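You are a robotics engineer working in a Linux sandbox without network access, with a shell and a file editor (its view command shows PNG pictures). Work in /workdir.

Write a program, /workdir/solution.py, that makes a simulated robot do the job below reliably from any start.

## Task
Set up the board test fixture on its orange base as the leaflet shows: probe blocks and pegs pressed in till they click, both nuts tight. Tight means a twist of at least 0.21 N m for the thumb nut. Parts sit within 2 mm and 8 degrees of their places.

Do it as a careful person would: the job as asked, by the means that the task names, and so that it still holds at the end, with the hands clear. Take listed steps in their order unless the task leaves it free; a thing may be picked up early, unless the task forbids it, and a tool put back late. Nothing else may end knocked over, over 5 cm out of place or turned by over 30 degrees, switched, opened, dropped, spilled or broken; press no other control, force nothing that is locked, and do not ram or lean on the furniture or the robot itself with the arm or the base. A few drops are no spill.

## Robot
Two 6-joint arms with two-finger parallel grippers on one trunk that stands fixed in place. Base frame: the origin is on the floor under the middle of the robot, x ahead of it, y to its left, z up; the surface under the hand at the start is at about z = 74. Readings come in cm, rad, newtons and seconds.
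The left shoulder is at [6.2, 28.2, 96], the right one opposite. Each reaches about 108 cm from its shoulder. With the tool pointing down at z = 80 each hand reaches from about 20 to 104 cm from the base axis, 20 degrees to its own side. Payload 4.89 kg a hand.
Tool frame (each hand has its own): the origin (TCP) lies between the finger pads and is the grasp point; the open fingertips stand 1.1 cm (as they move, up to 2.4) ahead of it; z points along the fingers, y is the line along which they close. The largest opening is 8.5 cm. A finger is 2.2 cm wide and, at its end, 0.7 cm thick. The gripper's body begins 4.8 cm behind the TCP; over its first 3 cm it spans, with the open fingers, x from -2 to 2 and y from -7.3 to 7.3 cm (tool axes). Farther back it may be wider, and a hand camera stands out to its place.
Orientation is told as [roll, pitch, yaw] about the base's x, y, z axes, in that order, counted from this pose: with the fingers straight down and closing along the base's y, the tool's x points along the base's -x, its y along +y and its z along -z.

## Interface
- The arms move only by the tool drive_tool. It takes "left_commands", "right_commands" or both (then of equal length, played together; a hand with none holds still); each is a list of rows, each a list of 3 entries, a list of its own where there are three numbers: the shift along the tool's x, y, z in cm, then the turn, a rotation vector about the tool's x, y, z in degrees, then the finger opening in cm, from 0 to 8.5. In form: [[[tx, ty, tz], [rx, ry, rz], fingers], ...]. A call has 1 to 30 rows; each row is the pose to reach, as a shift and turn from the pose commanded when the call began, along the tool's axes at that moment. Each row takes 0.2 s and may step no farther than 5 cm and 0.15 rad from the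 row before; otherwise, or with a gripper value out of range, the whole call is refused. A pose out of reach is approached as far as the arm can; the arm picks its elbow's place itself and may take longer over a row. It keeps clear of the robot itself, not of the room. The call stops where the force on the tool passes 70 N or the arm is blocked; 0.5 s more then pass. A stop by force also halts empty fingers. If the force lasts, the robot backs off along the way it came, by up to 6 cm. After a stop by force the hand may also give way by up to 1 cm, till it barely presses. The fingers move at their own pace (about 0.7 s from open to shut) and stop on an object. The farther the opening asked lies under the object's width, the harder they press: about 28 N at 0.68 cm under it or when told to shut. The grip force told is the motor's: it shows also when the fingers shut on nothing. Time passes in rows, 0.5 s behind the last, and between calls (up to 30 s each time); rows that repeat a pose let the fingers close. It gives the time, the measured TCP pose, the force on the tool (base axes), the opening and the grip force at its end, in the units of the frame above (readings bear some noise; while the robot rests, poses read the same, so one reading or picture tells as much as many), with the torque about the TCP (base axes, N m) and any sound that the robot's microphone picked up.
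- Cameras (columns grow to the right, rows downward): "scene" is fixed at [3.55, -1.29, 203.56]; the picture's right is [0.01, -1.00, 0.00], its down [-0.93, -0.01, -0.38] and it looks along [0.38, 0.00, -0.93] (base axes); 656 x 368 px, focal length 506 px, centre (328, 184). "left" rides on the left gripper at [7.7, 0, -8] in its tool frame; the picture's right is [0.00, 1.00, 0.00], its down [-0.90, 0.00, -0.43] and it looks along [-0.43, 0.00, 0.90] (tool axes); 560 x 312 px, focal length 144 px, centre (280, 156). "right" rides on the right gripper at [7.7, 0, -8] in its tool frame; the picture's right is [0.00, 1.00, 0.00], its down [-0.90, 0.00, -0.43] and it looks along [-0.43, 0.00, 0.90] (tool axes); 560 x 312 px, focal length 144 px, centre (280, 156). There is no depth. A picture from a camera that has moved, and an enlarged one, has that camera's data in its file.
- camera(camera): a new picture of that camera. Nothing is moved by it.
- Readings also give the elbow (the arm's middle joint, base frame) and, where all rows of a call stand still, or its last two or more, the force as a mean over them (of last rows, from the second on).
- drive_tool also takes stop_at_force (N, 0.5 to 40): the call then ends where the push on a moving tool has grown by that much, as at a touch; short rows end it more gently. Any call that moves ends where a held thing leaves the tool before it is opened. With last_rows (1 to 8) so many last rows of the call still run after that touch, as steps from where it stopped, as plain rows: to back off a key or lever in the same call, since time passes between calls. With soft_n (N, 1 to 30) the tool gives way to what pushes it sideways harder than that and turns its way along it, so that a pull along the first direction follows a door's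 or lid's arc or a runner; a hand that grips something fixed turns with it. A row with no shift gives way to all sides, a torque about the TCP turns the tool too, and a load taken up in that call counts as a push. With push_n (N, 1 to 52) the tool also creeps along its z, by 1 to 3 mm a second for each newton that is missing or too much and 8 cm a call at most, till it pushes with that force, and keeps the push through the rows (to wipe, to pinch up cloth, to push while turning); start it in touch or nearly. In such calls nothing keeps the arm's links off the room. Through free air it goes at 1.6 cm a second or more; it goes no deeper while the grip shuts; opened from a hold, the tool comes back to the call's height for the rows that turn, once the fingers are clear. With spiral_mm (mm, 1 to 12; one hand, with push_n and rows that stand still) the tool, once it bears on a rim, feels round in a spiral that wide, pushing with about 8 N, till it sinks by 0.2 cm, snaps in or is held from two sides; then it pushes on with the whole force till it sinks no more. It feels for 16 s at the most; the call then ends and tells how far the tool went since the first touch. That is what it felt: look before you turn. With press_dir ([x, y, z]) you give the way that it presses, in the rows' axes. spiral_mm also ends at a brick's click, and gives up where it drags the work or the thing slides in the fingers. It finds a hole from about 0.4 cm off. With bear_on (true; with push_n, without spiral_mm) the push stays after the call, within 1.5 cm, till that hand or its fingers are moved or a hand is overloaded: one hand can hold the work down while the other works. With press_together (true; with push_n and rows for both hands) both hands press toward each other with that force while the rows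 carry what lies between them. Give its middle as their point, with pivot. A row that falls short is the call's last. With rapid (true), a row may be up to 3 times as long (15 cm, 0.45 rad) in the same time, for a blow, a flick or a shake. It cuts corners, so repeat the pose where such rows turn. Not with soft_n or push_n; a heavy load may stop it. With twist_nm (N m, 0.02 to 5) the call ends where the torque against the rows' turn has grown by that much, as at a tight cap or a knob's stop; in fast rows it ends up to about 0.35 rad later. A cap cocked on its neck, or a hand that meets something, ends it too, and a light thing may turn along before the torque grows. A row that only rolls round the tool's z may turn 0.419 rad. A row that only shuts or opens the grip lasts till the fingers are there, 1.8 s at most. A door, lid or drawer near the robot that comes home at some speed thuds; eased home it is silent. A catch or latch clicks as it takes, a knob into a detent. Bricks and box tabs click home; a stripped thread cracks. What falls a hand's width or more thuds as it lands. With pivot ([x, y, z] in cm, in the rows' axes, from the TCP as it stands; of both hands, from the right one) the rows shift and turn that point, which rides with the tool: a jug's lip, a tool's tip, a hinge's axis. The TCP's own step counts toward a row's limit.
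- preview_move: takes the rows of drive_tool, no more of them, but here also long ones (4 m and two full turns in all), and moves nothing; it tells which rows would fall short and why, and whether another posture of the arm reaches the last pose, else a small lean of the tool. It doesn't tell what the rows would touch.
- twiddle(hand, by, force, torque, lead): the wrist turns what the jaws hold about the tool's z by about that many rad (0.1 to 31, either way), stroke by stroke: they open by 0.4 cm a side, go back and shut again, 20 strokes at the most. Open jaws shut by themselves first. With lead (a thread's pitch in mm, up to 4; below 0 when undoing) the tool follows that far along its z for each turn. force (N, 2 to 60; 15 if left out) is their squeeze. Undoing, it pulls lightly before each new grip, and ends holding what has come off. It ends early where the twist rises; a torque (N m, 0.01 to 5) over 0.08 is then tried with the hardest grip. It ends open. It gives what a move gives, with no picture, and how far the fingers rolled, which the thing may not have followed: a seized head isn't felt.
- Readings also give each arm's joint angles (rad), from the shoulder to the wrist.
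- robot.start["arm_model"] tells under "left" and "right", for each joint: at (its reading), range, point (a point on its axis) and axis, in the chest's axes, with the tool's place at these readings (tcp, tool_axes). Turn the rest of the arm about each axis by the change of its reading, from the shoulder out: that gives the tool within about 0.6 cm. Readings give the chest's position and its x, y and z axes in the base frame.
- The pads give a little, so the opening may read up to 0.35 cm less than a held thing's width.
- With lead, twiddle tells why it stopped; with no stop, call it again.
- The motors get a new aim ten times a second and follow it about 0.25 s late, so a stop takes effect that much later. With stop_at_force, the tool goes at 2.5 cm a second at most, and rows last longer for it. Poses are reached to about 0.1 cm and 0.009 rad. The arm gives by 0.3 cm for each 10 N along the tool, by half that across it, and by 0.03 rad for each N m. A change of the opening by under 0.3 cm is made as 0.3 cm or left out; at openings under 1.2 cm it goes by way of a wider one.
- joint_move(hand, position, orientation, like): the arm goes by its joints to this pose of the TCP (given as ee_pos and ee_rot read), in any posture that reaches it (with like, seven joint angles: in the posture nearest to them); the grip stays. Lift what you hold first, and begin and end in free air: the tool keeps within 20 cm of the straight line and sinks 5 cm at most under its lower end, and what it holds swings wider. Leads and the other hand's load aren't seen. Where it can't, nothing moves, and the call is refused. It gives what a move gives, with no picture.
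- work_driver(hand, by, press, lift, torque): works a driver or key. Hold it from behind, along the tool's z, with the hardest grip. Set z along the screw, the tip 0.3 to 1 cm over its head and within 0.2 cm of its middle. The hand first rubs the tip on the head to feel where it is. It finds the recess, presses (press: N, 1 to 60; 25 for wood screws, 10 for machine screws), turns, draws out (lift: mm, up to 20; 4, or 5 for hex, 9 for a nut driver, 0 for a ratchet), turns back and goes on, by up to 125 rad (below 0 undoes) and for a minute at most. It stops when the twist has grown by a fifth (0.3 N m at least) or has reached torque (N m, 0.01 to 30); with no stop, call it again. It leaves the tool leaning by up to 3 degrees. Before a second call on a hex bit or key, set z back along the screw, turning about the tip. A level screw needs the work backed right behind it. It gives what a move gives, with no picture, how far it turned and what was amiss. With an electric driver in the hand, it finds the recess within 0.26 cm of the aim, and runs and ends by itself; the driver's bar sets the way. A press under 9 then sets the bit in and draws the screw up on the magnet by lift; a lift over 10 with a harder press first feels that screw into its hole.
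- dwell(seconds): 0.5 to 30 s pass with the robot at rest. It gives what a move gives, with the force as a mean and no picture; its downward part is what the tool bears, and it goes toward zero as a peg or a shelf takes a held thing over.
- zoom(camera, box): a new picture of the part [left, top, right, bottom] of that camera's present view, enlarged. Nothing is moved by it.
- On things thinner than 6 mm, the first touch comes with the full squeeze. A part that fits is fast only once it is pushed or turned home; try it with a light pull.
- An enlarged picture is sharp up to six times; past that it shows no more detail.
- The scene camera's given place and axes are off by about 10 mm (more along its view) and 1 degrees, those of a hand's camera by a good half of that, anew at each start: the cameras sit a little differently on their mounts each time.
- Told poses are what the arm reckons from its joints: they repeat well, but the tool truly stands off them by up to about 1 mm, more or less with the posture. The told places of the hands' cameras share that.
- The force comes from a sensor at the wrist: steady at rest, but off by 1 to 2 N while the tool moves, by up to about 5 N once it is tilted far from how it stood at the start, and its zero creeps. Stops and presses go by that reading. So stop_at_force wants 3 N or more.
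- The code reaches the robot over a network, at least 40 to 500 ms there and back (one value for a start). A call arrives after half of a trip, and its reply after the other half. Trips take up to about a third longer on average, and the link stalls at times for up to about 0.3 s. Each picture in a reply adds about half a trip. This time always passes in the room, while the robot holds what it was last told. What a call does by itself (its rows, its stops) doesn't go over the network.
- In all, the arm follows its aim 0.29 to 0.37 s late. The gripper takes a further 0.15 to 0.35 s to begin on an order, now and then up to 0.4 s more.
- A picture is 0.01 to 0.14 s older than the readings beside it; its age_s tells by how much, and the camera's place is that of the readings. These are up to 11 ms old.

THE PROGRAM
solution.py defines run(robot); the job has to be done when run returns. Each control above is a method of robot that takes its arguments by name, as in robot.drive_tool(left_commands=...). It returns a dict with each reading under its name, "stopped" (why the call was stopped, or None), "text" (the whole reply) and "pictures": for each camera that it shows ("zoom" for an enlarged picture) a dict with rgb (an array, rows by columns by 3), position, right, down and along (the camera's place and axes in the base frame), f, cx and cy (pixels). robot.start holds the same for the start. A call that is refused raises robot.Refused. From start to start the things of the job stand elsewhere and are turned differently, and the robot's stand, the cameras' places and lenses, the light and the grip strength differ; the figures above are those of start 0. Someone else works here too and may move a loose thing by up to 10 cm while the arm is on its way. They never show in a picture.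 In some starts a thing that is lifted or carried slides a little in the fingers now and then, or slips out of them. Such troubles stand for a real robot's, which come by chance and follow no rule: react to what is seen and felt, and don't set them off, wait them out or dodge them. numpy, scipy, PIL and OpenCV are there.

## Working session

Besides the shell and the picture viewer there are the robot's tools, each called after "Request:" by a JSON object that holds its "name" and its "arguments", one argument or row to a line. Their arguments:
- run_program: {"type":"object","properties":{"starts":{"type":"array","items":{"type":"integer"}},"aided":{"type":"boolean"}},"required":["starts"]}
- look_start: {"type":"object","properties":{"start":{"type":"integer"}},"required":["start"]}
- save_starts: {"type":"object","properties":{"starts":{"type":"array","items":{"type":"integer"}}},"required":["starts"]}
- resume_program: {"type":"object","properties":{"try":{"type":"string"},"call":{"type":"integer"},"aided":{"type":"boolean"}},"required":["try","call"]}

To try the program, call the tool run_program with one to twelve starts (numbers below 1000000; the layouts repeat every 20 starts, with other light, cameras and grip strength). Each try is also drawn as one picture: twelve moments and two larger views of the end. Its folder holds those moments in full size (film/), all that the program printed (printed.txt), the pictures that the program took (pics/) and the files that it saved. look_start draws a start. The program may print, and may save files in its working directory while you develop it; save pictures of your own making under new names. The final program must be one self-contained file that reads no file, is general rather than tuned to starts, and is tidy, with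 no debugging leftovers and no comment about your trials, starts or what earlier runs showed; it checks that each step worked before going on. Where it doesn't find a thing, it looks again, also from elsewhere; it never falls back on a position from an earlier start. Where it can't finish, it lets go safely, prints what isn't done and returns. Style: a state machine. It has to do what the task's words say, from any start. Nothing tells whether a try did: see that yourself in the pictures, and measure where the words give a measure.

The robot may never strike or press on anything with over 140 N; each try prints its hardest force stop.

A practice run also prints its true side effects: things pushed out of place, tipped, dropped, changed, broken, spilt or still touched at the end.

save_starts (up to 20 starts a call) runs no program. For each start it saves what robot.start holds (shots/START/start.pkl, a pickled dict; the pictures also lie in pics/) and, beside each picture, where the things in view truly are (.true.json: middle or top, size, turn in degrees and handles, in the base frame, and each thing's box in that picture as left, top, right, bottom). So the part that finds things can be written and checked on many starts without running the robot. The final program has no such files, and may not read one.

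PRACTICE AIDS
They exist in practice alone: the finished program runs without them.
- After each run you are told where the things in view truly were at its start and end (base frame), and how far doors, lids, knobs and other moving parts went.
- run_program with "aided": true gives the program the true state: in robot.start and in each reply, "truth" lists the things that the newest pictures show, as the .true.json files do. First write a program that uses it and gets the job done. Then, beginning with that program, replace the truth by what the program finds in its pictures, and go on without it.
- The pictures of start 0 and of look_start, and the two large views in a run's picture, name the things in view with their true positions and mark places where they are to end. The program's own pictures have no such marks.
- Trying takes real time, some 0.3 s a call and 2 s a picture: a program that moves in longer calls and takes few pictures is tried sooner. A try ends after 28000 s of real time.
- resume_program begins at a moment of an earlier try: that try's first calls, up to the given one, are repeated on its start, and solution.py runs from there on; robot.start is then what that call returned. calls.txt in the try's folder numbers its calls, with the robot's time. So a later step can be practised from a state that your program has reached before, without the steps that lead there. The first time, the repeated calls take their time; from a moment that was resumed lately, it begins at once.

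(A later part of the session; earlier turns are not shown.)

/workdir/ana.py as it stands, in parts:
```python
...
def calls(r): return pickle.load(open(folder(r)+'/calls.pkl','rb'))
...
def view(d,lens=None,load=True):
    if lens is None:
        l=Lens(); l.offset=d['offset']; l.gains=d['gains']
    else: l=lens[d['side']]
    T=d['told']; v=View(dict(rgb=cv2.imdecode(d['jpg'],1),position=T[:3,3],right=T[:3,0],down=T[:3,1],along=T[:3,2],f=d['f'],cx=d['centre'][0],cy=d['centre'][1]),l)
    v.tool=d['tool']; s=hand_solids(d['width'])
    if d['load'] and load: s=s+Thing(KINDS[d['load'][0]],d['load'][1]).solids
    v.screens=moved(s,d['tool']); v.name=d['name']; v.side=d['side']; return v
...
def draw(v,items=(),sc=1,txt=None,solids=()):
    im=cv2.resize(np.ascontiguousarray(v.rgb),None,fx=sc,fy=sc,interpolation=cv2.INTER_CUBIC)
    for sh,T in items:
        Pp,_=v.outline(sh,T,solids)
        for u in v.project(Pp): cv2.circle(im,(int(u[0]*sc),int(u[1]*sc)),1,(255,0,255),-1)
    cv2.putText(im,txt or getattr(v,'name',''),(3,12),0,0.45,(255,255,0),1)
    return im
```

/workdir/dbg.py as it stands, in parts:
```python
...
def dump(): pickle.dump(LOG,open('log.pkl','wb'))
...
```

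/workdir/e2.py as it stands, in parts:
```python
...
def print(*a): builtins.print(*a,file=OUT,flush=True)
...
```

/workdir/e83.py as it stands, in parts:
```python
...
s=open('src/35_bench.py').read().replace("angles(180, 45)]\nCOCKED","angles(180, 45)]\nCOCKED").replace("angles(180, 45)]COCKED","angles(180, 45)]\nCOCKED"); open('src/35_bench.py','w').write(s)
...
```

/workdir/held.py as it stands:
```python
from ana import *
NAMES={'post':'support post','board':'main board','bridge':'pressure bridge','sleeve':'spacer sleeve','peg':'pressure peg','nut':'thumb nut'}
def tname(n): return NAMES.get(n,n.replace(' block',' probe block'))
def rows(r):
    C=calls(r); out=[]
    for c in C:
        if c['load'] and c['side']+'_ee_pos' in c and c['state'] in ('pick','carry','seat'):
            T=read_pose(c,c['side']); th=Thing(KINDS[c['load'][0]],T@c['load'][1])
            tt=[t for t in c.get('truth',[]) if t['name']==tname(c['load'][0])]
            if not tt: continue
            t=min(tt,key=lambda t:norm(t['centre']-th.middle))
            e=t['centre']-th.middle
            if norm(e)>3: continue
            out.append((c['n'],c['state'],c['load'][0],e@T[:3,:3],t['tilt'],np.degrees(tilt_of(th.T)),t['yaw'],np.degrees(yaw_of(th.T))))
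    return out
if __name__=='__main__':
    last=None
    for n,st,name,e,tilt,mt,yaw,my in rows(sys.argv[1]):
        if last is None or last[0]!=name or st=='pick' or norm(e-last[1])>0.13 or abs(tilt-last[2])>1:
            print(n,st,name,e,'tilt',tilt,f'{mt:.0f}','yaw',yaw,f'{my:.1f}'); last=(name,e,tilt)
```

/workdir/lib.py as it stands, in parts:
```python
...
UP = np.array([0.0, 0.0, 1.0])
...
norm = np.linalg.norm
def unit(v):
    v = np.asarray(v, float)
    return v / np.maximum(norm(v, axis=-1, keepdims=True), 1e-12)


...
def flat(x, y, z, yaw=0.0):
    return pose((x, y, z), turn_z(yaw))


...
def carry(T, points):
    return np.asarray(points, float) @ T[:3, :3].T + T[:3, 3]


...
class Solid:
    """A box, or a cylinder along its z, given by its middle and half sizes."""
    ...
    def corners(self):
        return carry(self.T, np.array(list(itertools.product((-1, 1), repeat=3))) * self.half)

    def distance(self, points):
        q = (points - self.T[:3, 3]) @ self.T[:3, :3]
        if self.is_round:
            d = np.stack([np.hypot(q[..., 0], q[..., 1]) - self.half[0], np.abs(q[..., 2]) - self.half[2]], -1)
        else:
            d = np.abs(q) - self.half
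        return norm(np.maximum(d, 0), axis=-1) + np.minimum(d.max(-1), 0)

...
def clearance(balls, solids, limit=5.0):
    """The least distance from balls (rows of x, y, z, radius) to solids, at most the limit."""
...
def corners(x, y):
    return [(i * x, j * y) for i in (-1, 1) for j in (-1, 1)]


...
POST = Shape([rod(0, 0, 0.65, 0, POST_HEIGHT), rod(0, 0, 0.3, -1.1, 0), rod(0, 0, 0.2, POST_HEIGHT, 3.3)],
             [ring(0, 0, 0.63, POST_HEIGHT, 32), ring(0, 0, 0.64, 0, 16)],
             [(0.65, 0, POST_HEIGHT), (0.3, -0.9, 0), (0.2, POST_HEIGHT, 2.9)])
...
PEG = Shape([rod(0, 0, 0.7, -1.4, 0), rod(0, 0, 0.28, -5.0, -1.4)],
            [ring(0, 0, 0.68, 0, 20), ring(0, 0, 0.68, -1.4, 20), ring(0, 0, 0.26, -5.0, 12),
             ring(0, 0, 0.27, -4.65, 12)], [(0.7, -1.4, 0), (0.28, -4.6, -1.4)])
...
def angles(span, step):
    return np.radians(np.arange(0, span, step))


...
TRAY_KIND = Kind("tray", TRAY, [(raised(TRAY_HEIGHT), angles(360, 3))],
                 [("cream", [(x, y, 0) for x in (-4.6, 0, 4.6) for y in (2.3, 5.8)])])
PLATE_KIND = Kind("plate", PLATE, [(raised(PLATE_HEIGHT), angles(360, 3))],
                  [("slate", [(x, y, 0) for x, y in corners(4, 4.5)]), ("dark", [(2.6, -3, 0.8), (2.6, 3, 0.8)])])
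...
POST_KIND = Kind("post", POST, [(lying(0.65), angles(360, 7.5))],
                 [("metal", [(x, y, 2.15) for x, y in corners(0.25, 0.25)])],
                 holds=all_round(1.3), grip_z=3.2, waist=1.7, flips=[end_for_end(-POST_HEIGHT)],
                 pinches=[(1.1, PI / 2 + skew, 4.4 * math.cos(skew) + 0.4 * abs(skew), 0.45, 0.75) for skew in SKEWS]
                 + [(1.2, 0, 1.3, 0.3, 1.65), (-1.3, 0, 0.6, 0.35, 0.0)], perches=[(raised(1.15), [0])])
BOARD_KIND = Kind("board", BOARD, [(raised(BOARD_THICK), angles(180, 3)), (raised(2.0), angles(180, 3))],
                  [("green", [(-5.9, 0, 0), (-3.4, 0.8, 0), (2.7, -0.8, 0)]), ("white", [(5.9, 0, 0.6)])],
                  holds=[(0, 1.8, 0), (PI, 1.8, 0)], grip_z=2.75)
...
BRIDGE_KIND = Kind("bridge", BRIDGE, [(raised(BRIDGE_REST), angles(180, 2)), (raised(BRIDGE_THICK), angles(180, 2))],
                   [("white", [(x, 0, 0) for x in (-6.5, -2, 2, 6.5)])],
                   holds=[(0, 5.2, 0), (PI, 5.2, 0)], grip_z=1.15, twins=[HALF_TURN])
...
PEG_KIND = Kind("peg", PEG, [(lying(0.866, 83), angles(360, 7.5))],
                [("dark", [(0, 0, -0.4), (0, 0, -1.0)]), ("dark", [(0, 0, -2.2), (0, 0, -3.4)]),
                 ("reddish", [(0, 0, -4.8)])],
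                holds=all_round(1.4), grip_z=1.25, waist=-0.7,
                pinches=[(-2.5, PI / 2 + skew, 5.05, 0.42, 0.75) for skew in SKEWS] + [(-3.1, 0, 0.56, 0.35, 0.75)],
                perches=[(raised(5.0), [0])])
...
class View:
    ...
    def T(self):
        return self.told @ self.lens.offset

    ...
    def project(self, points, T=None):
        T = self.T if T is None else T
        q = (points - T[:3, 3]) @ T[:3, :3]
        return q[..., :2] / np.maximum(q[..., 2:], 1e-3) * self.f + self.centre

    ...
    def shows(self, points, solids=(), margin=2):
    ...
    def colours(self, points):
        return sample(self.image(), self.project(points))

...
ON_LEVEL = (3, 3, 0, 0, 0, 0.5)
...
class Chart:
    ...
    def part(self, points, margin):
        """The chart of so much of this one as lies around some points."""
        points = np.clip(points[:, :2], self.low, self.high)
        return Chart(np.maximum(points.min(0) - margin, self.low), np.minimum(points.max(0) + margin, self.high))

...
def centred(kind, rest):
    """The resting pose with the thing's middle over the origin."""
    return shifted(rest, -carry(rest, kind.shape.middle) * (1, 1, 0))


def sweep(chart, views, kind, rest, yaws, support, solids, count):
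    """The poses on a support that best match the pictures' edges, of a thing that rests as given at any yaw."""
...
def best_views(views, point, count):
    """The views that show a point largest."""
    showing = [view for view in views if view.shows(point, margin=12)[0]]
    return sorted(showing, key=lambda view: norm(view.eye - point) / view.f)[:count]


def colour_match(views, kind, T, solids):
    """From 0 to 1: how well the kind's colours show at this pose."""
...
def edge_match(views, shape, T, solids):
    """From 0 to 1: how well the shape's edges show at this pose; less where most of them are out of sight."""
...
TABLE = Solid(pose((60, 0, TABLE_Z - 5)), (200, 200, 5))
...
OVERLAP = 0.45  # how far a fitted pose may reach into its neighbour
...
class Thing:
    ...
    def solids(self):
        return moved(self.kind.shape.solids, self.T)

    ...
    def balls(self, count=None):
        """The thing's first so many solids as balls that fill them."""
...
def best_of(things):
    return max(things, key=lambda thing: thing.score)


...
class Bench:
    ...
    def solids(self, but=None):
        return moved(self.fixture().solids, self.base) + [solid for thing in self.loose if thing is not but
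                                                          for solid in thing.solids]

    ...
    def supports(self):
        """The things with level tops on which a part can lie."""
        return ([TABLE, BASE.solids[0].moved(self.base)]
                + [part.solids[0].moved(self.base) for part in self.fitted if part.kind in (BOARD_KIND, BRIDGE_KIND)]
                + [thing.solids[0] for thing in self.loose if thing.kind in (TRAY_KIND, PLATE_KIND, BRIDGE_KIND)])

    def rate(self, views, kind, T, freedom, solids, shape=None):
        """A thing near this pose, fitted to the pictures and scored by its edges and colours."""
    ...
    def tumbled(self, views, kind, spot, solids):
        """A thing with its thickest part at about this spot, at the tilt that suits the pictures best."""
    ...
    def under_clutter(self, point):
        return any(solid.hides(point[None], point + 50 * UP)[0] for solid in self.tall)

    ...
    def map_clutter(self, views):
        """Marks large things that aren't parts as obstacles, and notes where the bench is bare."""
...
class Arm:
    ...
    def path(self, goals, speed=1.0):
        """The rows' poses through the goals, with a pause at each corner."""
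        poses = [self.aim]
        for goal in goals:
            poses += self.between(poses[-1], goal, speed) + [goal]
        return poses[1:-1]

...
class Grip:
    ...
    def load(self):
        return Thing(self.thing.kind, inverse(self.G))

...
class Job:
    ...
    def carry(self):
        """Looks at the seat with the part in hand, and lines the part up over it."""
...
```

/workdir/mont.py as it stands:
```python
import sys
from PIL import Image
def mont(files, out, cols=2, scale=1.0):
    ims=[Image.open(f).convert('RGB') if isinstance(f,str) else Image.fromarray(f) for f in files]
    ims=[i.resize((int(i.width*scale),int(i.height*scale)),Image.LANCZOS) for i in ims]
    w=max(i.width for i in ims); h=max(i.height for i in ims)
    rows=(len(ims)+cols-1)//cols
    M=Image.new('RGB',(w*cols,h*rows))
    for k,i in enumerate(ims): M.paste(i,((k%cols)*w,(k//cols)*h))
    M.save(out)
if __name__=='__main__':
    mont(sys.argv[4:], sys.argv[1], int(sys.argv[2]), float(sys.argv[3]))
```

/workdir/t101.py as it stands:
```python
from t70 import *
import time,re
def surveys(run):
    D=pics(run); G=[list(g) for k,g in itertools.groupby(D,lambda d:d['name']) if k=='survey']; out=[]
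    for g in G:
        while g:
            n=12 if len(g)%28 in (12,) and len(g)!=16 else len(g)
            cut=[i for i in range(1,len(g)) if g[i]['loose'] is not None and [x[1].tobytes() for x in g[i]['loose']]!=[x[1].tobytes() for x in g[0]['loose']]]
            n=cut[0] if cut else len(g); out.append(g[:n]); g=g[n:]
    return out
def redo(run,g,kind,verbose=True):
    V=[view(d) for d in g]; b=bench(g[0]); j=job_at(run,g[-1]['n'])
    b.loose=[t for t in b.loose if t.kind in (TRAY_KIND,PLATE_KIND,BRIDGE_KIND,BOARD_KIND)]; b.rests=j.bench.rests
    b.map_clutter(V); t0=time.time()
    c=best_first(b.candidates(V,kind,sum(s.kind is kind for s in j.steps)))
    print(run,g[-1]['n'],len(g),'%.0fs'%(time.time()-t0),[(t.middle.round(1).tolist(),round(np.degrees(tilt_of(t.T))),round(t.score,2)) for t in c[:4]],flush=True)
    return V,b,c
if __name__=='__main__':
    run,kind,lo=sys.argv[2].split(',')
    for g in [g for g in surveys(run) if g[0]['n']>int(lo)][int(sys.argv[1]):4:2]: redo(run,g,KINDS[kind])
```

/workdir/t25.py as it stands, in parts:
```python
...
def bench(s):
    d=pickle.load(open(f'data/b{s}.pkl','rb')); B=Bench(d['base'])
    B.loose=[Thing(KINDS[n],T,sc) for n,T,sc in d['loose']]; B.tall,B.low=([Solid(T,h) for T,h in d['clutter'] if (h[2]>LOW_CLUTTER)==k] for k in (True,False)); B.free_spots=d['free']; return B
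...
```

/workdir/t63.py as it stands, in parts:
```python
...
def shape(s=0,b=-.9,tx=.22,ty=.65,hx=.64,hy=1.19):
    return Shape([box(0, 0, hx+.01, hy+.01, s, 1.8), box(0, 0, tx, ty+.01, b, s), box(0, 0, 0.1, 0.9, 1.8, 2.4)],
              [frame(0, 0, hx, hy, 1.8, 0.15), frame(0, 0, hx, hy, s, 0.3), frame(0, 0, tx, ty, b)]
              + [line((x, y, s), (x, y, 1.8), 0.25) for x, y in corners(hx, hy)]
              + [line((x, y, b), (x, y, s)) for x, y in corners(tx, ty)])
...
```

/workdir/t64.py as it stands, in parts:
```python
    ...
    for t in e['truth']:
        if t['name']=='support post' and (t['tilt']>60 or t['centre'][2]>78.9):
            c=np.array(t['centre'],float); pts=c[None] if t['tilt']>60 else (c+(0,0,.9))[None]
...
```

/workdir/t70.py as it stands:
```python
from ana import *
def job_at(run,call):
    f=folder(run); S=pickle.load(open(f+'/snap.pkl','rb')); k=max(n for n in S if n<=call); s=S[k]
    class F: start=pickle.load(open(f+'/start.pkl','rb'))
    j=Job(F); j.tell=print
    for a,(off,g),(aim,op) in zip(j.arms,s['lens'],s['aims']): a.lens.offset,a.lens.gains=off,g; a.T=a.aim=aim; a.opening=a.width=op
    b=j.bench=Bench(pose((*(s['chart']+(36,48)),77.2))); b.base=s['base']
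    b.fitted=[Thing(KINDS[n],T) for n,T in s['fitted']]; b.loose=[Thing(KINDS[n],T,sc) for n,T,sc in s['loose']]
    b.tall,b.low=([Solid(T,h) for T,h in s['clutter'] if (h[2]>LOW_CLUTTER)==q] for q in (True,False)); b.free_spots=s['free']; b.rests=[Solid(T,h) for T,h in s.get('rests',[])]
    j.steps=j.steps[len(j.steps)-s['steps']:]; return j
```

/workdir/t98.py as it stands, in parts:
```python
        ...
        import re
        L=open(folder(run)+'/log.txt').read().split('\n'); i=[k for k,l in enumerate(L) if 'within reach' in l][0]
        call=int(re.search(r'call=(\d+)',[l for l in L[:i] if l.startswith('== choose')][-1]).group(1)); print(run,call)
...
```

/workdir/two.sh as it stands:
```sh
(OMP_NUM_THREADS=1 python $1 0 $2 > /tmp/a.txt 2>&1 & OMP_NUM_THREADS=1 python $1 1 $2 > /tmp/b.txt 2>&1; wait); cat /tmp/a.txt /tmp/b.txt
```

```bash
cd /workdir && export OMP_NUM_THREADS=1 && cat > t102.py <<'EOF'
from t101 import *
from mont import mont
run='30_122'; kind=PEG_KIND; ims=[]
for g in [g for g in surveys(run) if g[0]['n']>604][:3]:
    V=[view(d) for d in g]; b=bench(g[0]); b.loose=[t for t in b.loose if t.kind in (TRAY_KIND,PLATE_KIND)]; b.map_clutter(V); solids=b.solids()
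    guess=carry(b.base,(6.4,6.75,0.0)); print('guess',guess)
    for support in b.supports()[:2]:
        top=support.corners()[:,2].max()
        spots=b.chart.part(support.corners(),2).spots(V,top+.9,solids,'dark')
        print(top,len(spots),[(k,s.round(1).tolist()) for k,s in enumerate(spots) if norm((s-guess)[:2])<4])
    t=b.tumbled(V,kind,guess,solids); print(P(t.T),t.score,t.solids[0].T[:3,3])
    for v in best_views(V,guess,4):
        u=v.project(guess[None])[0]; im=draw(v,[(PEG,t.T)],4,' ',solids); im=cv2.copyMakeBorder(im,200,200,200,200,0)
        ims.append(im[int(u[1]*4+50):int(u[1]*4+350),int(u[0]*4+50):int(u[0]*4+350)])
mont(ims,'v/a.png',4,.8)
EOF
python t102.py
```

```text
guess [ 53.37 -10.08  77.2 ]
74.0 17 []
77.2 5 [(3, [53.7, -10.5, 78.1])]
[53.24 -9.66 77.57] yaw 95.0 tilt 61.5 0.20026023197122922 [ 53.33 -10.27  77.23]
guess [ 53.48 -10.13  77.2 ]
74.0 14 []
77.2 2 []
[53.33 -9.48 77.61] yaw 83.2 tilt 57.6 0.19625808243620832 [ 53.41 -10.06  77.24]
guess [ 53.42 -10.15  77.2 ]
74.0 21 [(8, [54.9, -10.8, 74.9])]
77.2 6 [(3, [54.0, -10.7, 78.1])]
[ 52.52 -10.13  77.09] yaw 1.5 tilt 92.1 0.19416584844746543 [ 53.22 -10.11  77.12]
```

View /workdir/v/a.png

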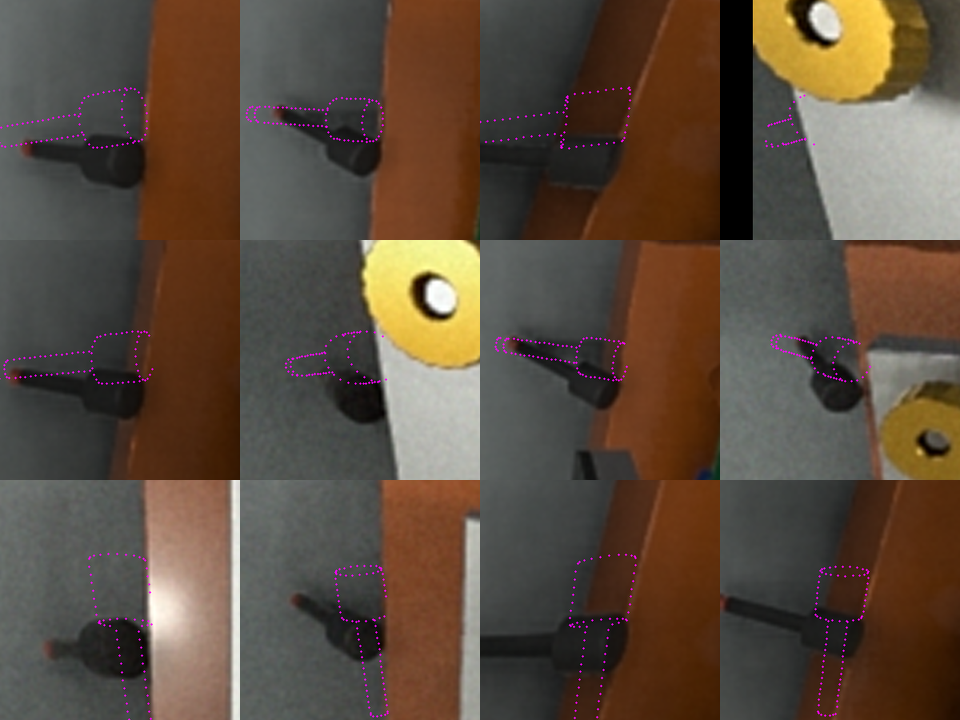

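```bash
cd /workdir && export OMP_NUM_THREADS=1 && python -c "
import pickle,collections
D=pickle.load(open('data/drops.pkl','rb')); print(collections.Counter(e['kind'] for e in D))"; time bash two.sh t65.py post,peg | cut -c1-200
```

```text
Counter({'post': 14, 'blue block': 7, 'peg': 7, 'red block': 6, 'green block': 5, 'yellow block': 4, 'nut': 4, 'sleeve': 1})
23_41 242 post 6s 0.67(e0.1 t0/0) 0.66(e0.1 t0/0) 0.64(e0.1 t0/0) 0.59(e0.1 t90/90)   next 0.45 [56. 12. 77.]
23_41 383 post 24s 0.71(e0.1 t90/90) 0.39?[56. -8. 77.] MISSED [[57.8, 7.9, 74.7]] next 0.37 [ 41. -26.  76.]
23_43 719 peg 9s 0.74(e0.0 t83/83) 0.72(e0.1 t83/83) 0.62(e0.1 t83/83)   next 0.35 [62. -8. 78.]
23_43 882 peg 8s 0.69(e0.1 t83/83)   next 0.31 [58. -9. 80.]
23_44 275 post 7s 0.73(e0.1 t90/90) 0.65(e0.1 t0/0) 0.60(e0.1 t0/0)   next 0.43 [ 50. -26.  75.]
23_45 468 post 23s 0.71(e0.1 t0/0) 0.69(e0.1 t0/0) 0.65(e0.1 t0/0) 0.46?[ 43. -13.  76.] MISSED [[76.5, 1.9, 74.7]] next 0.45 [76.  2. 75.]
23_46 337 post 1s 0.68(e0.2 t0/0) 0.65(e0.2 t0/0) 0.62(e0.2 t0/0) 0.57(e0.2 t0/0)   None
23_46 462 post 26s 0.67(e0.2 t90/90) 0.53(e0.4 t90/90)   next 0.41 [ 55. -29.  77.]
23_49 270 post 26s 0.58(e0.1 t90/90)   next 0.36 [52. 40. 75.]
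23_55 721 peg 8s 0.73?[46. 37. 75.] 0.73(e0.0 t83/83) 0.70(e0.1 t83/83)   next 0.31 [69.  0. 80.]
23_55 867 peg 9s 0.67(e0.1 t83/83)   None
23_41 301 post 25s 0.58(e0.1 t0/0) 0.55(e0.3 t90/90) 0.41?[ 47. -32.  75.] MISSED [[57.8, 7.9, 74.7]] next 0.33 [53. -8. 77.]
23_43 642 peg 8s 0.71?[63. 10. 75.] 0.71(e0.0 t83/83) 0.65(e0.1 t83/83) 0.57(e0.1 t83/83)   next 0.32 [61. -8. 78.]
23_43 801 peg 9s 0.73(e0.1 t83/83) 0.72(e0.0 t83/83)   next 0.33 [ 88. -37.  75.]
23_44 219 post 1s 0.71(e0.1 t0/0) 0.67(e0.1 t0/0) 0.66(e0.1 t0/0) 0.65(e0.2 t0/0)   None
23_44 336 post 31s 0.62(e0.3 t90/90) 0.39?[53.  9. 77.] MISSED [[76.0, 13.4, 78.7]] next 0.37 [ 51. -11.  77.]
23_45 541 post 27s 0.68(e0.1 t90/90) 0.60(e0.4 t90/90)   next 0.40 [43. -6. 76.]
23_46 398 post 7s 0.67(e0.2 t0/0) 0.66(e0.2 t0/0) 0.57(e0.2 t90/90)   next 0.38 [ 41. -36.  76.]
23_49 188 post 7s 0.63(e0.1 t0/0) 0.63(e0.1 t0/0) 0.61(e0.1 t90/90) 0.61(e0.1 t0/0)   next 0.41 [52. 40. 75.]
23_54 361 post 7s 0.71(e0.2 t0/0) 0.65(e0.1 t0/0) 0.55(e0.2 t90/90)   next 0.38 [42.  4. 76.]
23_55 799 peg 10s 0.75(e0.0 t83/83) 0.73(e0.1 t83/83)   next 0.29 [ 96. -32.  75.]
real	2m29.628s
user	4m40.577s
sys	0m0.386s
```

```bash
cd /workdir && export OMP_NUM_THREADS=1 && cat > t103.py <<'EOF'
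# collect lying-post candidates (true and false) with their views, for designing the score
from t101 import *
from t65 import D as DD, stock
def truth_at(run,n):
    C=[c for c in calls(run) if c['n']<=n and c.get('truth')][-30:]; out={}
    pts=[]
    for c in C[::-1][:28]:
        for t in c['truth']:
            if t['name']=='support post':
                p=t.get('centre') or t.get('middle_cm') or t.get('middle')
                if p is None: print(t); raise SystemExit
                if not any(norm(np.subtract(p,q))<.5 for q in pts): pts.append(p)
    return pts
if __name__=='__main__':
    C=calls('30_130'); print([t for t in C[340]['truth'] if 'post' in t['name']][:1])
    print(DD[0].keys(), DD[0]['truth'][0])
EOF
python t103.py; grep -n "drops.pkl" *.py | head; cat t64.py | head -30
```

```text
[{'name': 'support post', 'centre': [47.7, 8.4, 74.7], 'size': [1.3, 1.3, 4.4], 'yaw': -5.0, 'tilt': 90, 'foot_top_z': [73.8, 75.5]}]
dict_keys(['run', 'n', 'kind', 'views', 'checks', 'close', 'truth', 'tcp']) {'name': 'fixture base', 'centre': [63.7, -2.0, 79.6], 'size': [22.0, 12.0, 11.2], 'yaw': -90.0, 'tilt': 0, 'foot_top_z': [74.0, 85.2]}
t60.py:1:# collects the first survey after each drop with the truth -> data/drops.pkl
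t60.py:30:pickle.dump(out,open('data/drops.pkl','wb'))
t64.py:4:D=pickle.load(open('data/drops.pkl','rb'))
t65.py:4:D=pickle.load(open('data/drops.pkl','rb'))
# colour of lying / standing posts in survey views
from ana import *
from held import tname
D=pickle.load(open('data/drops.pkl','rb'))
for e in D:
    if e['kind']!='post': continue
    V=[view(d) for d in e['views']]; b=bench(e['views'][0]); b.loose=[t for t in b.loose if t.kind is TRAY_KIND]
    for t in e['truth']:
        if t['name']=='support post' and (t['tilt']>60 or t['centre'][2]>78.9):
            c=np.array(t['centre'],float); pts=c[None] if t['tilt']>60 else (c+(0,0,.9))[None]
            W=best_views(V,c,4); rgb=np.array([v.colours(pts)[0] for v in W]); hsv=cv2.cvtColor(rgb[None].astype(np.float32),cv2.COLOR_RGB2HSV)[0]
            if t['tilt']>60 or np.random.rand()<.4: print(e['run'],e['n'],c,t['tilt'],'S',hsv[:,1],'V',hsv[:,2])
```

```bash
cd /workdir && export OMP_NUM_THREADS=1 && cat > t103.py <<'EOF'
# collect lying-post candidates (true and false) with their views, for designing the score
from t101 import *
import os,lib
def truth_of(C,a,b):
    pts=[]
    for c in [c for c in C if a<=c['n']<=b][::-1]:
        for t in c.get('truth',[]):
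            if t['name']=='support post' and not any(norm(np.subtract(t['centre'],q['centre']))<1 for q in pts): pts.append(t)
    return pts
runs=[f"{int(d[5:8])}_{d.split('start')[1]}" for d in sorted(glob.glob('runs/0[23][0-9]_*')) if os.path.exists(d+'/log.txt') and int(d[5:8]) in (23,28,29,30,24) and re.search(r'== survey \[post',open(d+'/log.txt').read())]
out=[]
for run in runs[int(sys.argv[1])::2]:
    C=calls(run); seen=[]
    for g in surveys(run):
        if g[0]['step']!='post' or len(g)<12: continue
        tr=[t for t in truth_of(C,g[0]['n'],g[-1]['n']) if t['tilt']>30]
        key=[np.round(t['centre'],0).tolist() for t in tr]
        if not tr or seen.count(key)>=2: continue
        seen.append(key)
        V=[view(d) for d in g]; b=bench(g[0]); j=job_at(run,g[-1]['n'])
        b.loose=[t for t in b.loose if t.kind in (TRAY_KIND,PLATE_KIND,BRIDGE_KIND,BOARD_KIND)]; b.map_clutter(V); solids=b.solids()
        sw=[T for support in b.supports() for T in sweep(b.chart,V,POST_KIND,*POST_KIND.rests[0],support,solids,9+16*(support is TABLE))]
        c=[b.rate(V,POST_KIND,T,ON_LEVEL,solids) for T in sw]
        c=[(k,t) for k,t in enumerate(c) if t.score>.2 and clearance(t.balls(1),solids)>-OVERLAP and not b.under_clutter(t.middle)]
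        items=[(any(norm(t.middle-q['centre'])<.8 for q in tr),t.T,t.score,k) for k,t in c]
        for q in tr:
            best=best_of(b.rate(V,POST_KIND,flat(*q['centre'][:2],q['centre'][2]-.65,y)@centred(POST_KIND,POST_KIND.rests[0][0]),ON_LEVEL,solids) for y in angles(360,15))
            items.append((2,best.T,best.score,-1))
            print(run,g[-1]['n'],q['centre'],q['tilt'],'ideal %.2f'%best.score,'swept',[(k,round(s,2)) for l,T,s,k in items if l==1 and norm(carry(T,POST.middle)-q['centre'])<.8],'false',sorted([round(s,2) for l,T,s,k in items if not l])[::-1][:3],flush=True)
        out.append(dict(run=run,n=g[-1]['n'],views=g,items=items,solids=[(s.T,s.half,s.is_round) for s in solids]))
pickle.dump(out,open(f'data/posts{sys.argv[1]}.pkl','wb'))
EOF
time bash two.sh t103.py
```

```text
23_41 267 [65.2, 6.5, 77.9] 90 ideal 0.60 swept [(26, 0.59)] false [0.45, 0.36, 0.32]
23_41 330 [57.8, 7.9, 74.7] 90 ideal 0.40 swept [] false [0.41, 0.39, 0.33]
23_41 330 [60.5, 3.6, 74.7] 90 ideal 0.52 swept [] false [0.41, 0.39, 0.33]
23_41 412 [57.8, 7.9, 74.7] 90 ideal 0.35 swept [] false [0.39, 0.37, 0.3]
23_41 412 [70.2, 17.1, 74.7] 90 ideal 0.71 swept [] false [0.39, 0.37, 0.3]
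23_41 436 [57.8, 7.9, 74.7] 90 ideal 0.31 swept [] false [0.34, 0.31, 0.28]
23_41 436 [70.2, 17.1, 74.7] 90 ideal 0.64 swept [(1, 0.65)] false [0.34, 0.31, 0.28]
23_45 491 [76.5, 1.9, 74.7] 90 ideal 0.46 swept [] false [0.51, 0.41, 0.28]
23_45 570 [60.5, 1.2, 77.9] 90 ideal 0.68 swept [(25, 0.52)] false [0.26, 0.26, 0.26]
23_45 570 [76.5, 1.9, 74.7] 90 ideal 0.59 swept [] false [0.26, 0.26, 0.26]
23_45 646 [60.5, 1.2, 77.9] 90 ideal 0.71 swept [(25, 0.71)] false [0.38, 0.33, 0.33]
23_45 646 [76.5, 1.9, 74.7] 90 ideal 0.61 swept [] false [0.38, 0.33, 0.33]
23_49 217 [58.5, 5.3, 77.9] 90 ideal 0.55 swept [(25, 0.61), (28, 0.23)] false [0.41, 0.32, 0.27]
23_49 294 [58.5, 5.3, 77.9] 90 ideal 0.59 swept [(33, 0.58)] false [0.36, 0.32, 0.27]
30_121 258 [65.4, 6.4, 77.9] 90 ideal 0.65 swept [(25, 0.64)] false [0.32, 0.28, 0.28]
30_121 318 [65.4, 6.4, 77.9] 90 ideal 0.66 swept [(25, 0.65)] false [0.4, 0.36, 0.36]
30_123 318 [59.0, 8.1, 74.7] 90 ideal 0.33 swept [] false [0.33, 0.25, 0.24]
30_123 409 [59.0, 8.1, 74.7] 90 ideal 0.45 swept [] false [0.25, 0.25, 0.23]
30_123 469 [72.3, 12.5, 74.7] 90 ideal 0.44 swept [] false [0.36, 0.33, 0.32]
30_123 493 [72.3, 12.5, 74.7] 90 ideal 0.39 swept [] false [0.32, 0.28, 0.27]
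30_125 232 [57.4, 10.4, 74.7] 90 ideal 0.37 swept [] false [0.29, 0.27, 0.25]
30_129 263 [52.6, 14.9, 74.7] 90 ideal 0.60 swept [] false [0.38, 0.37, 0.32]
30_129 324 [52.6, 14.9, 74.7] 90 ideal 0.41 swept [] false [0.36, 0.35, 0.31]
30_135 169 [71.8, 6.5, 77.9] 90 ideal 0.61 swept [(25, 0.58)] false [0.41, 0.39, 0.33]
30_135 194 [71.8, 6.5, 77.9] 90 ideal 0.72 swept [(25, 0.69)] false [0.35, 0.32, 0.3]
30_138 289 [60.5, 2.1, 74.7] 90 ideal 0.54 swept [] false [0.56, 0.36, 0.35]
30_138 361 [60.5, 2.1, 74.7] 90 ideal 0.53 swept [] false [0.57, 0.44, 0.43]
23_44 304 [71.9, 3.6, 77.9] 90 ideal 0.74 swept [(25, 0.73)] false [0.43, 0.42, 0.38]
23_44 365 [72.4, 3.5, 77.8] 90 ideal 0.63 swept [(26, 0.43)] false [0.39, 0.37, 0.37]
23_44 365 [76.0, 13.4, 78.7] 90 ideal 0.38 swept [] false [0.39, 0.37, 0.37]
23_44 433 [72.4, 3.5, 77.8] 90 ideal 0.62 swept [] false [0.44, 0.43, 0.37]
23_44 433 [76.1, 13.3, 78.6] 90 ideal 0.38 swept [] false [0.44, 0.43, 0.37]
23_46 427 [74.6, 0.2, 77.9] 90 ideal 0.57 swept [(25, 0.57)] false [0.35, 0.33, 0.29]
23_46 487 [74.6, 0.2, 77.9] 90 ideal 0.50 swept [(25, 0.53)] false [0.36, 0.31, 0.29]
23_46 487 [59.3, -14.6, 74.7] 90 ideal 0.66 swept [] false [0.36, 0.31, 0.29]
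23_46 512 [74.6, 0.2, 77.9] 90 ideal 0.49 swept [(25, 0.47)] false [0.49, 0.41, 0.28]
23_46 512 [59.3, -14.6, 74.7] 90 ideal 0.60 swept [] false [0.49, 0.41, 0.28]
23_54 390 [58.5, 2.3, 77.9] 90 ideal 0.63 swept [(25, 0.55)] false [0.38, 0.33, 0.31]
23_54 468 [58.5, 2.3, 77.9] 90 ideal 0.61 swept [(25, 0.55)] false [0.35, 0.3, 0.3]
30_128 381 [77.3, 7.9, 77.8] 90 ideal 0.76 swept [(25, 0.77), (27, 0.23)] false [0.51, 0.27, 0.26]
30_128 425 [77.3, 7.9, 77.8] 90 ideal 0.63 swept [(25, 0.44), (31, 0.3)] false [0.49, 0.4, 0.4]
30_130 247 [59.2, 7.1, 77.9] 90 ideal 0.58 swept [(25, 0.49)] false [0.37, 0.31, 0.29]
30_130 342 [47.7, 8.4, 74.7] 90 ideal 0.49 swept [] false [0.38, 0.36, 0.32]
30_130 367 [47.7, 8.4, 74.7] 90 ideal 0.36 swept [] false [0.51, 0.3, 0.26]
real	2m15.373s
user	3m35.884s
sys	0m1.010s
```

```bash
cd /workdir && export OMP_NUM_THREADS=1 && cat > t104.py <<'EOF'
from ana import *
from mont import mont
E=pickle.load(open('data/posts0.pkl','rb'))+pickle.load(open('data/posts1.pkl','rb'))
def load(e): return [view(d) for d in e['views']],[Solid(*s) for s in e['solids']]
def strip(v,T,w=3.2,h=1.6,k=20):
    a=unit(T[:3,2]*(1,1,0)); n=np.cross(UP,a); m=carry(T,(0,0,1.1))
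    u,t=np.meshgrid(np.arange(-w,w,1/k),np.arange(-h,h,1/k)); pts=m+u[...,None]*a+t[...,None]*n
    return np.clip(v.colours(pts)*130,0,255).astype(np.uint8)
if __name__=='__main__':
    rows=[]
    for e in E:
        V,so=load(e)
        sel=[i for i in e['items'] if (i[0]==2 and i[1][2,3]<76 if sys.argv[1]=='t' else i[0]==0 and i[2]>.39)]
        for l,T,s,k in sel:
            m=carry(T,POST.middle); W=[v for v in best_views(V,m,4)]
            im=np.hstack([strip(v,T)*np.uint8(v.shows(m,so)[0]) for v in W]+[np.zeros((64,128,3),np.uint8)]*(4-len(W))).copy()
            cv2.putText(im,f"{e['run']} {s:.2f}",(2,11),0,.4,(255,255,0),1); rows.append(im)
    print(len(rows)); mont(rows,'v/a.png' if sys.argv[1]=='t' else 'v/b.png',3,1.1)
EOF
python t104.py t; python t104.py f
```

```text
22
23
```

View /workdir/v/a.png

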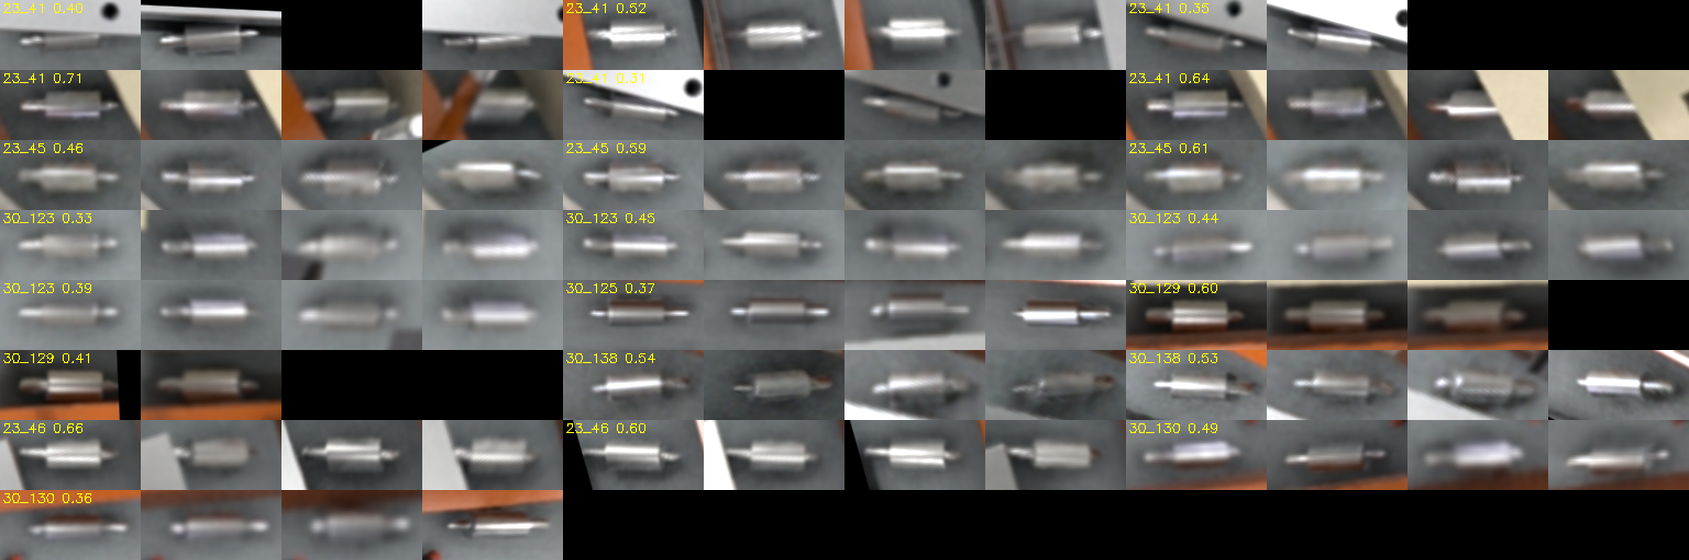

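View /workdir/v/b.png

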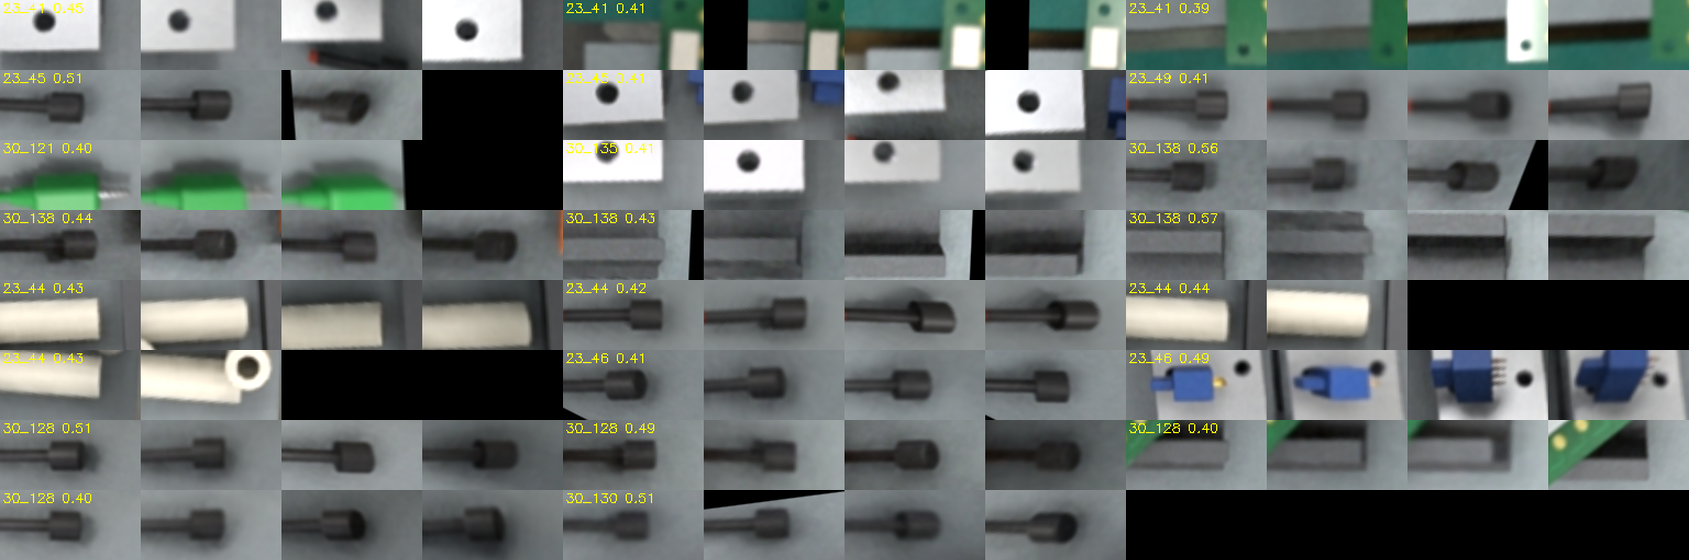

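```bash
cd /workdir && export OMP_NUM_THREADS=1 && cat > t105.py <<'EOF'
from t104 import *
def silhouette(views,kind,T,solids,mode=0):
    axis=T[:3,2]; u,t=np.meshgrid(np.arange(-2.9,3,0.2),np.arange(-1.1,1.2,0.1)); u,t=u.ravel(),t.ravel()
    own=np.c_[t,0*t,u]+kind.shape.middle
    mask=np.interp(np.min([s.distance(own) for s in kind.shape.solids],0),(-0.25,0.1),(1,0))
    if mode==1: mask=np.interp(np.min([s.distance(own) for s in kind.shape.solids],0),(-0.1,0.1),(1,0))
    out=[]
    for v in views:
        m=carry(T,kind.shape.middle)
        pts=m+np.outer(u,axis)+np.outer(t,unit(np.cross(axis,v.eye-m)))
        sh=v.shows(pts,solids)
        if sh[mask>.5].mean()<.5: continue
        w=np.sqrt(v.colours(pts[sh]).min(1).clip(0,1.6))
        out.append(np.corrcoef(w,mask[sh])[0,1])
    return out
if __name__=='__main__':
  R=[]
  for e in E:
    V,so=load(e)
    for l,T,s,k in e['items']:
        if l==1 or (l==0 and s<.22): continue
        m=carry(T,POST.middle); W=best_views(V,m,4); s2=[x for x in so if norm(x.T[:3,3]-m)<x.reach+12]
        a=silhouette(W,POST_KIND,T,s2); b=silhouette(W,POST_KIND,T,s2,1)
        R.append((l,e['run'],m.round(1),s,np.array(a),np.mean(a) if a else 0,np.mean(b) if b else 0,edge_match(W,POST,T,s2),colour_match(W,POST_KIND,T,s2)))
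  for l in (2,0):
    print('---',l,sum(r[0]==l for r in R))
    for r in sorted([r for r in R if r[0]==l],key=lambda r:r[5]*(1 if l else -1))[:26 if l else 14]: print(r[1],r[2],'old %.2f'%r[3],r[4],'%.2f %.2f edge %.2f col %.2f'%r[5:])
EOF
python t105.py
```

```text
--- 2 44
30_125 [57.4 10.2 74.7] old 0.37 [ 0.12  0.19 -0.03  0.41] 0.17 0.14 edge 0.32 col 0.88
30_130 [47.7  8.2 74.7] old 0.36 [0.02 0.37 0.45 0.14] 0.24 0.21 edge 0.28 col 0.90
23_44 [76.1 13.3 78.6] old 0.38 [0.29 0.4  0.4  0.04] 0.28 0.26 edge 0.36 col 0.99
23_44 [76.  13.4 78.7] old 0.38 [0.3  0.35 0.43 0.28] 0.34 0.32 edge 0.36 col 0.99
23_41 [57.7  7.8 74.7] old 0.40 [0.22 0.17 0.65] 0.35 0.30 edge 0.40 col 1.00
30_123 [72.4 12.4 74.7] old 0.39 [0.23 0.55 0.26 0.5 ] 0.39 0.35 edge 0.29 col 1.00
23_46 [74.6 -0.1 77.9] old 0.50 [0.62 0.31 0.45 0.18] 0.39 0.36 edge 0.32 col 0.88
23_41 [57.7  7.8 74.7] old 0.31 [0.41 0.37] 0.39 0.38 edge 0.34 col 1.00
30_123 [72.4 12.3 74.7] old 0.44 [0.06 0.28 0.7  0.56] 0.40 0.36 edge 0.29 col 1.00
23_41 [57.7  7.8 74.7] old 0.35 [0.3 0.5] 0.40 0.38 edge 0.42 col 1.00
23_46 [74.7  0.1 77.9] old 0.49 [0.54 0.34 0.22 0.6 ] 0.43 0.39 edge 0.43 col 1.00
30_123 [59.   8.  74.7] old 0.33 [0.49 0.72 0.39 0.37] 0.49 0.44 edge 0.30 col 1.00
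30_138 [60.3  1.9 74.7] old 0.53 [0.5  0.5  0.4  0.57] 0.49 0.44 edge 0.35 col 1.00
30_130 [47.7  8.4 74.7] old 0.49 [0.49 0.45 0.62 0.49] 0.51 0.47 edge 0.36 col 1.00
23_46 [74.7  0.1 77.9] old 0.57 [0.72 0.59 0.51 0.28] 0.52 0.49 edge 0.39 col 0.98
30_138 [60.4  1.9 74.7] old 0.54 [0.61 0.71 0.49 0.32] 0.53 0.48 edge 0.36 col 1.00
23_44 [71.9  3.5 77.9] old 0.74 [ 0.85  0.76 -0.16  0.68] 0.53 0.50 edge 0.52 col 1.00
30_123 [59.   8.  74.7] old 0.45 [0.59 0.49 0.58 0.72] 0.60 0.54 edge 0.33 col 1.00
23_45 [76.3  1.8 74.7] old 0.46 [0.79 0.59 0.47 0.54] 0.60 0.56 edge 0.40 col 0.98
23_44 [72.3  3.4 77.8] old 0.62 [0.67 0.68 0.62 0.57] 0.63 0.60 edge 0.44 col 0.88
23_49 [58.5  5.3 77.9] old 0.59 [0.71 0.78 0.62 0.51] 0.65 0.64 edge 0.43 col 1.00
23_45 [76.4  1.8 74.7] old 0.61 [0.76 0.65 0.62 0.66] 0.67 0.63 edge 0.43 col 1.00
23_45 [76.4  1.8 74.7] old 0.59 [0.63 0.63 0.7  0.73] 0.67 0.63 edge 0.39 col 1.00
23_49 [58.5  5.1 77.9] old 0.55 [0.79 0.71 0.58 0.63] 0.68 0.65 edge 0.41 col 0.96
30_135 [71.8  6.5 77.9] old 0.61 [0.88 0.87 0.32 0.65] 0.68 0.66 edge 0.47 col 1.00
30_128 [77.4  7.9 77.8] old 0.63 [0.73 0.63 0.82 0.57] 0.69 0.67 edge 0.49 col 1.00
--- 0 325
23_41 [ 49.5 -33.3  74.6] old 0.23 [0.49 0.65] 0.57 0.57 edge 0.40 col 0.33
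23_41 [65.4  5.6 77.9] old 0.26 [0.59 0.47 0.52 0.69] 0.57 0.56 edge 0.39 col 0.25
30_130 [59.6  6.3 77.9] old 0.28 [0.62 0.52 0.53 0.57] 0.56 0.51 edge 0.31 col 0.50
23_54 [58.7  3.2 77.9] old 0.30 [0.36 0.62 0.51 0.7 ] 0.55 0.53 edge 0.37 col 0.49
23_44 [ 50.4 -25.7  74.6] old 0.37 [0.52 0.56 0.48 0.46] 0.50 0.49 edge 0.46 col 1.00
23_44 [ 50.4 -25.6  74.6] old 0.44 [0.5 0.5] 0.50 0.50 edge 0.48 col 1.00
23_41 [55.9 -8.1 77.4] old 0.39 [0.52 0.43 0.5  0.51] 0.49 0.47 edge 0.32 col 1.00
23_44 [ 47.7 -25.9  74.6] old 0.43 [0.46 0.51] 0.48 0.48 edge 0.48 col 1.00
30_130 [ 31.2 -31.2  74.6] old 0.24 [0.48] 0.48 0.49 edge 0.29 col 1.00
23_45 [54.6 12.9 77.4] old 0.24 [0.46 0.35 0.53 0.56] 0.47 0.47 edge 0.35 col 1.00
23_54 [58.7  3.3 77.9] old 0.25 [0.56 0.3  0.59 0.44] 0.47 0.46 edge 0.34 col 0.34
23_45 [52.2 -6.  77.4] old 0.38 [0.65 0.48 0.43 0.32] 0.47 0.45 edge 0.31 col 1.00
23_46 [56.2  4.4 77.4] old 0.33 [0.59 0.48 0.44 0.35] 0.47 0.47 edge 0.32 col 1.00
23_41 [56.5 -7.3 77.4] old 0.23 [0.53 0.47 0.44 0.38] 0.46 0.45 edge 0.34 col 1.00
```

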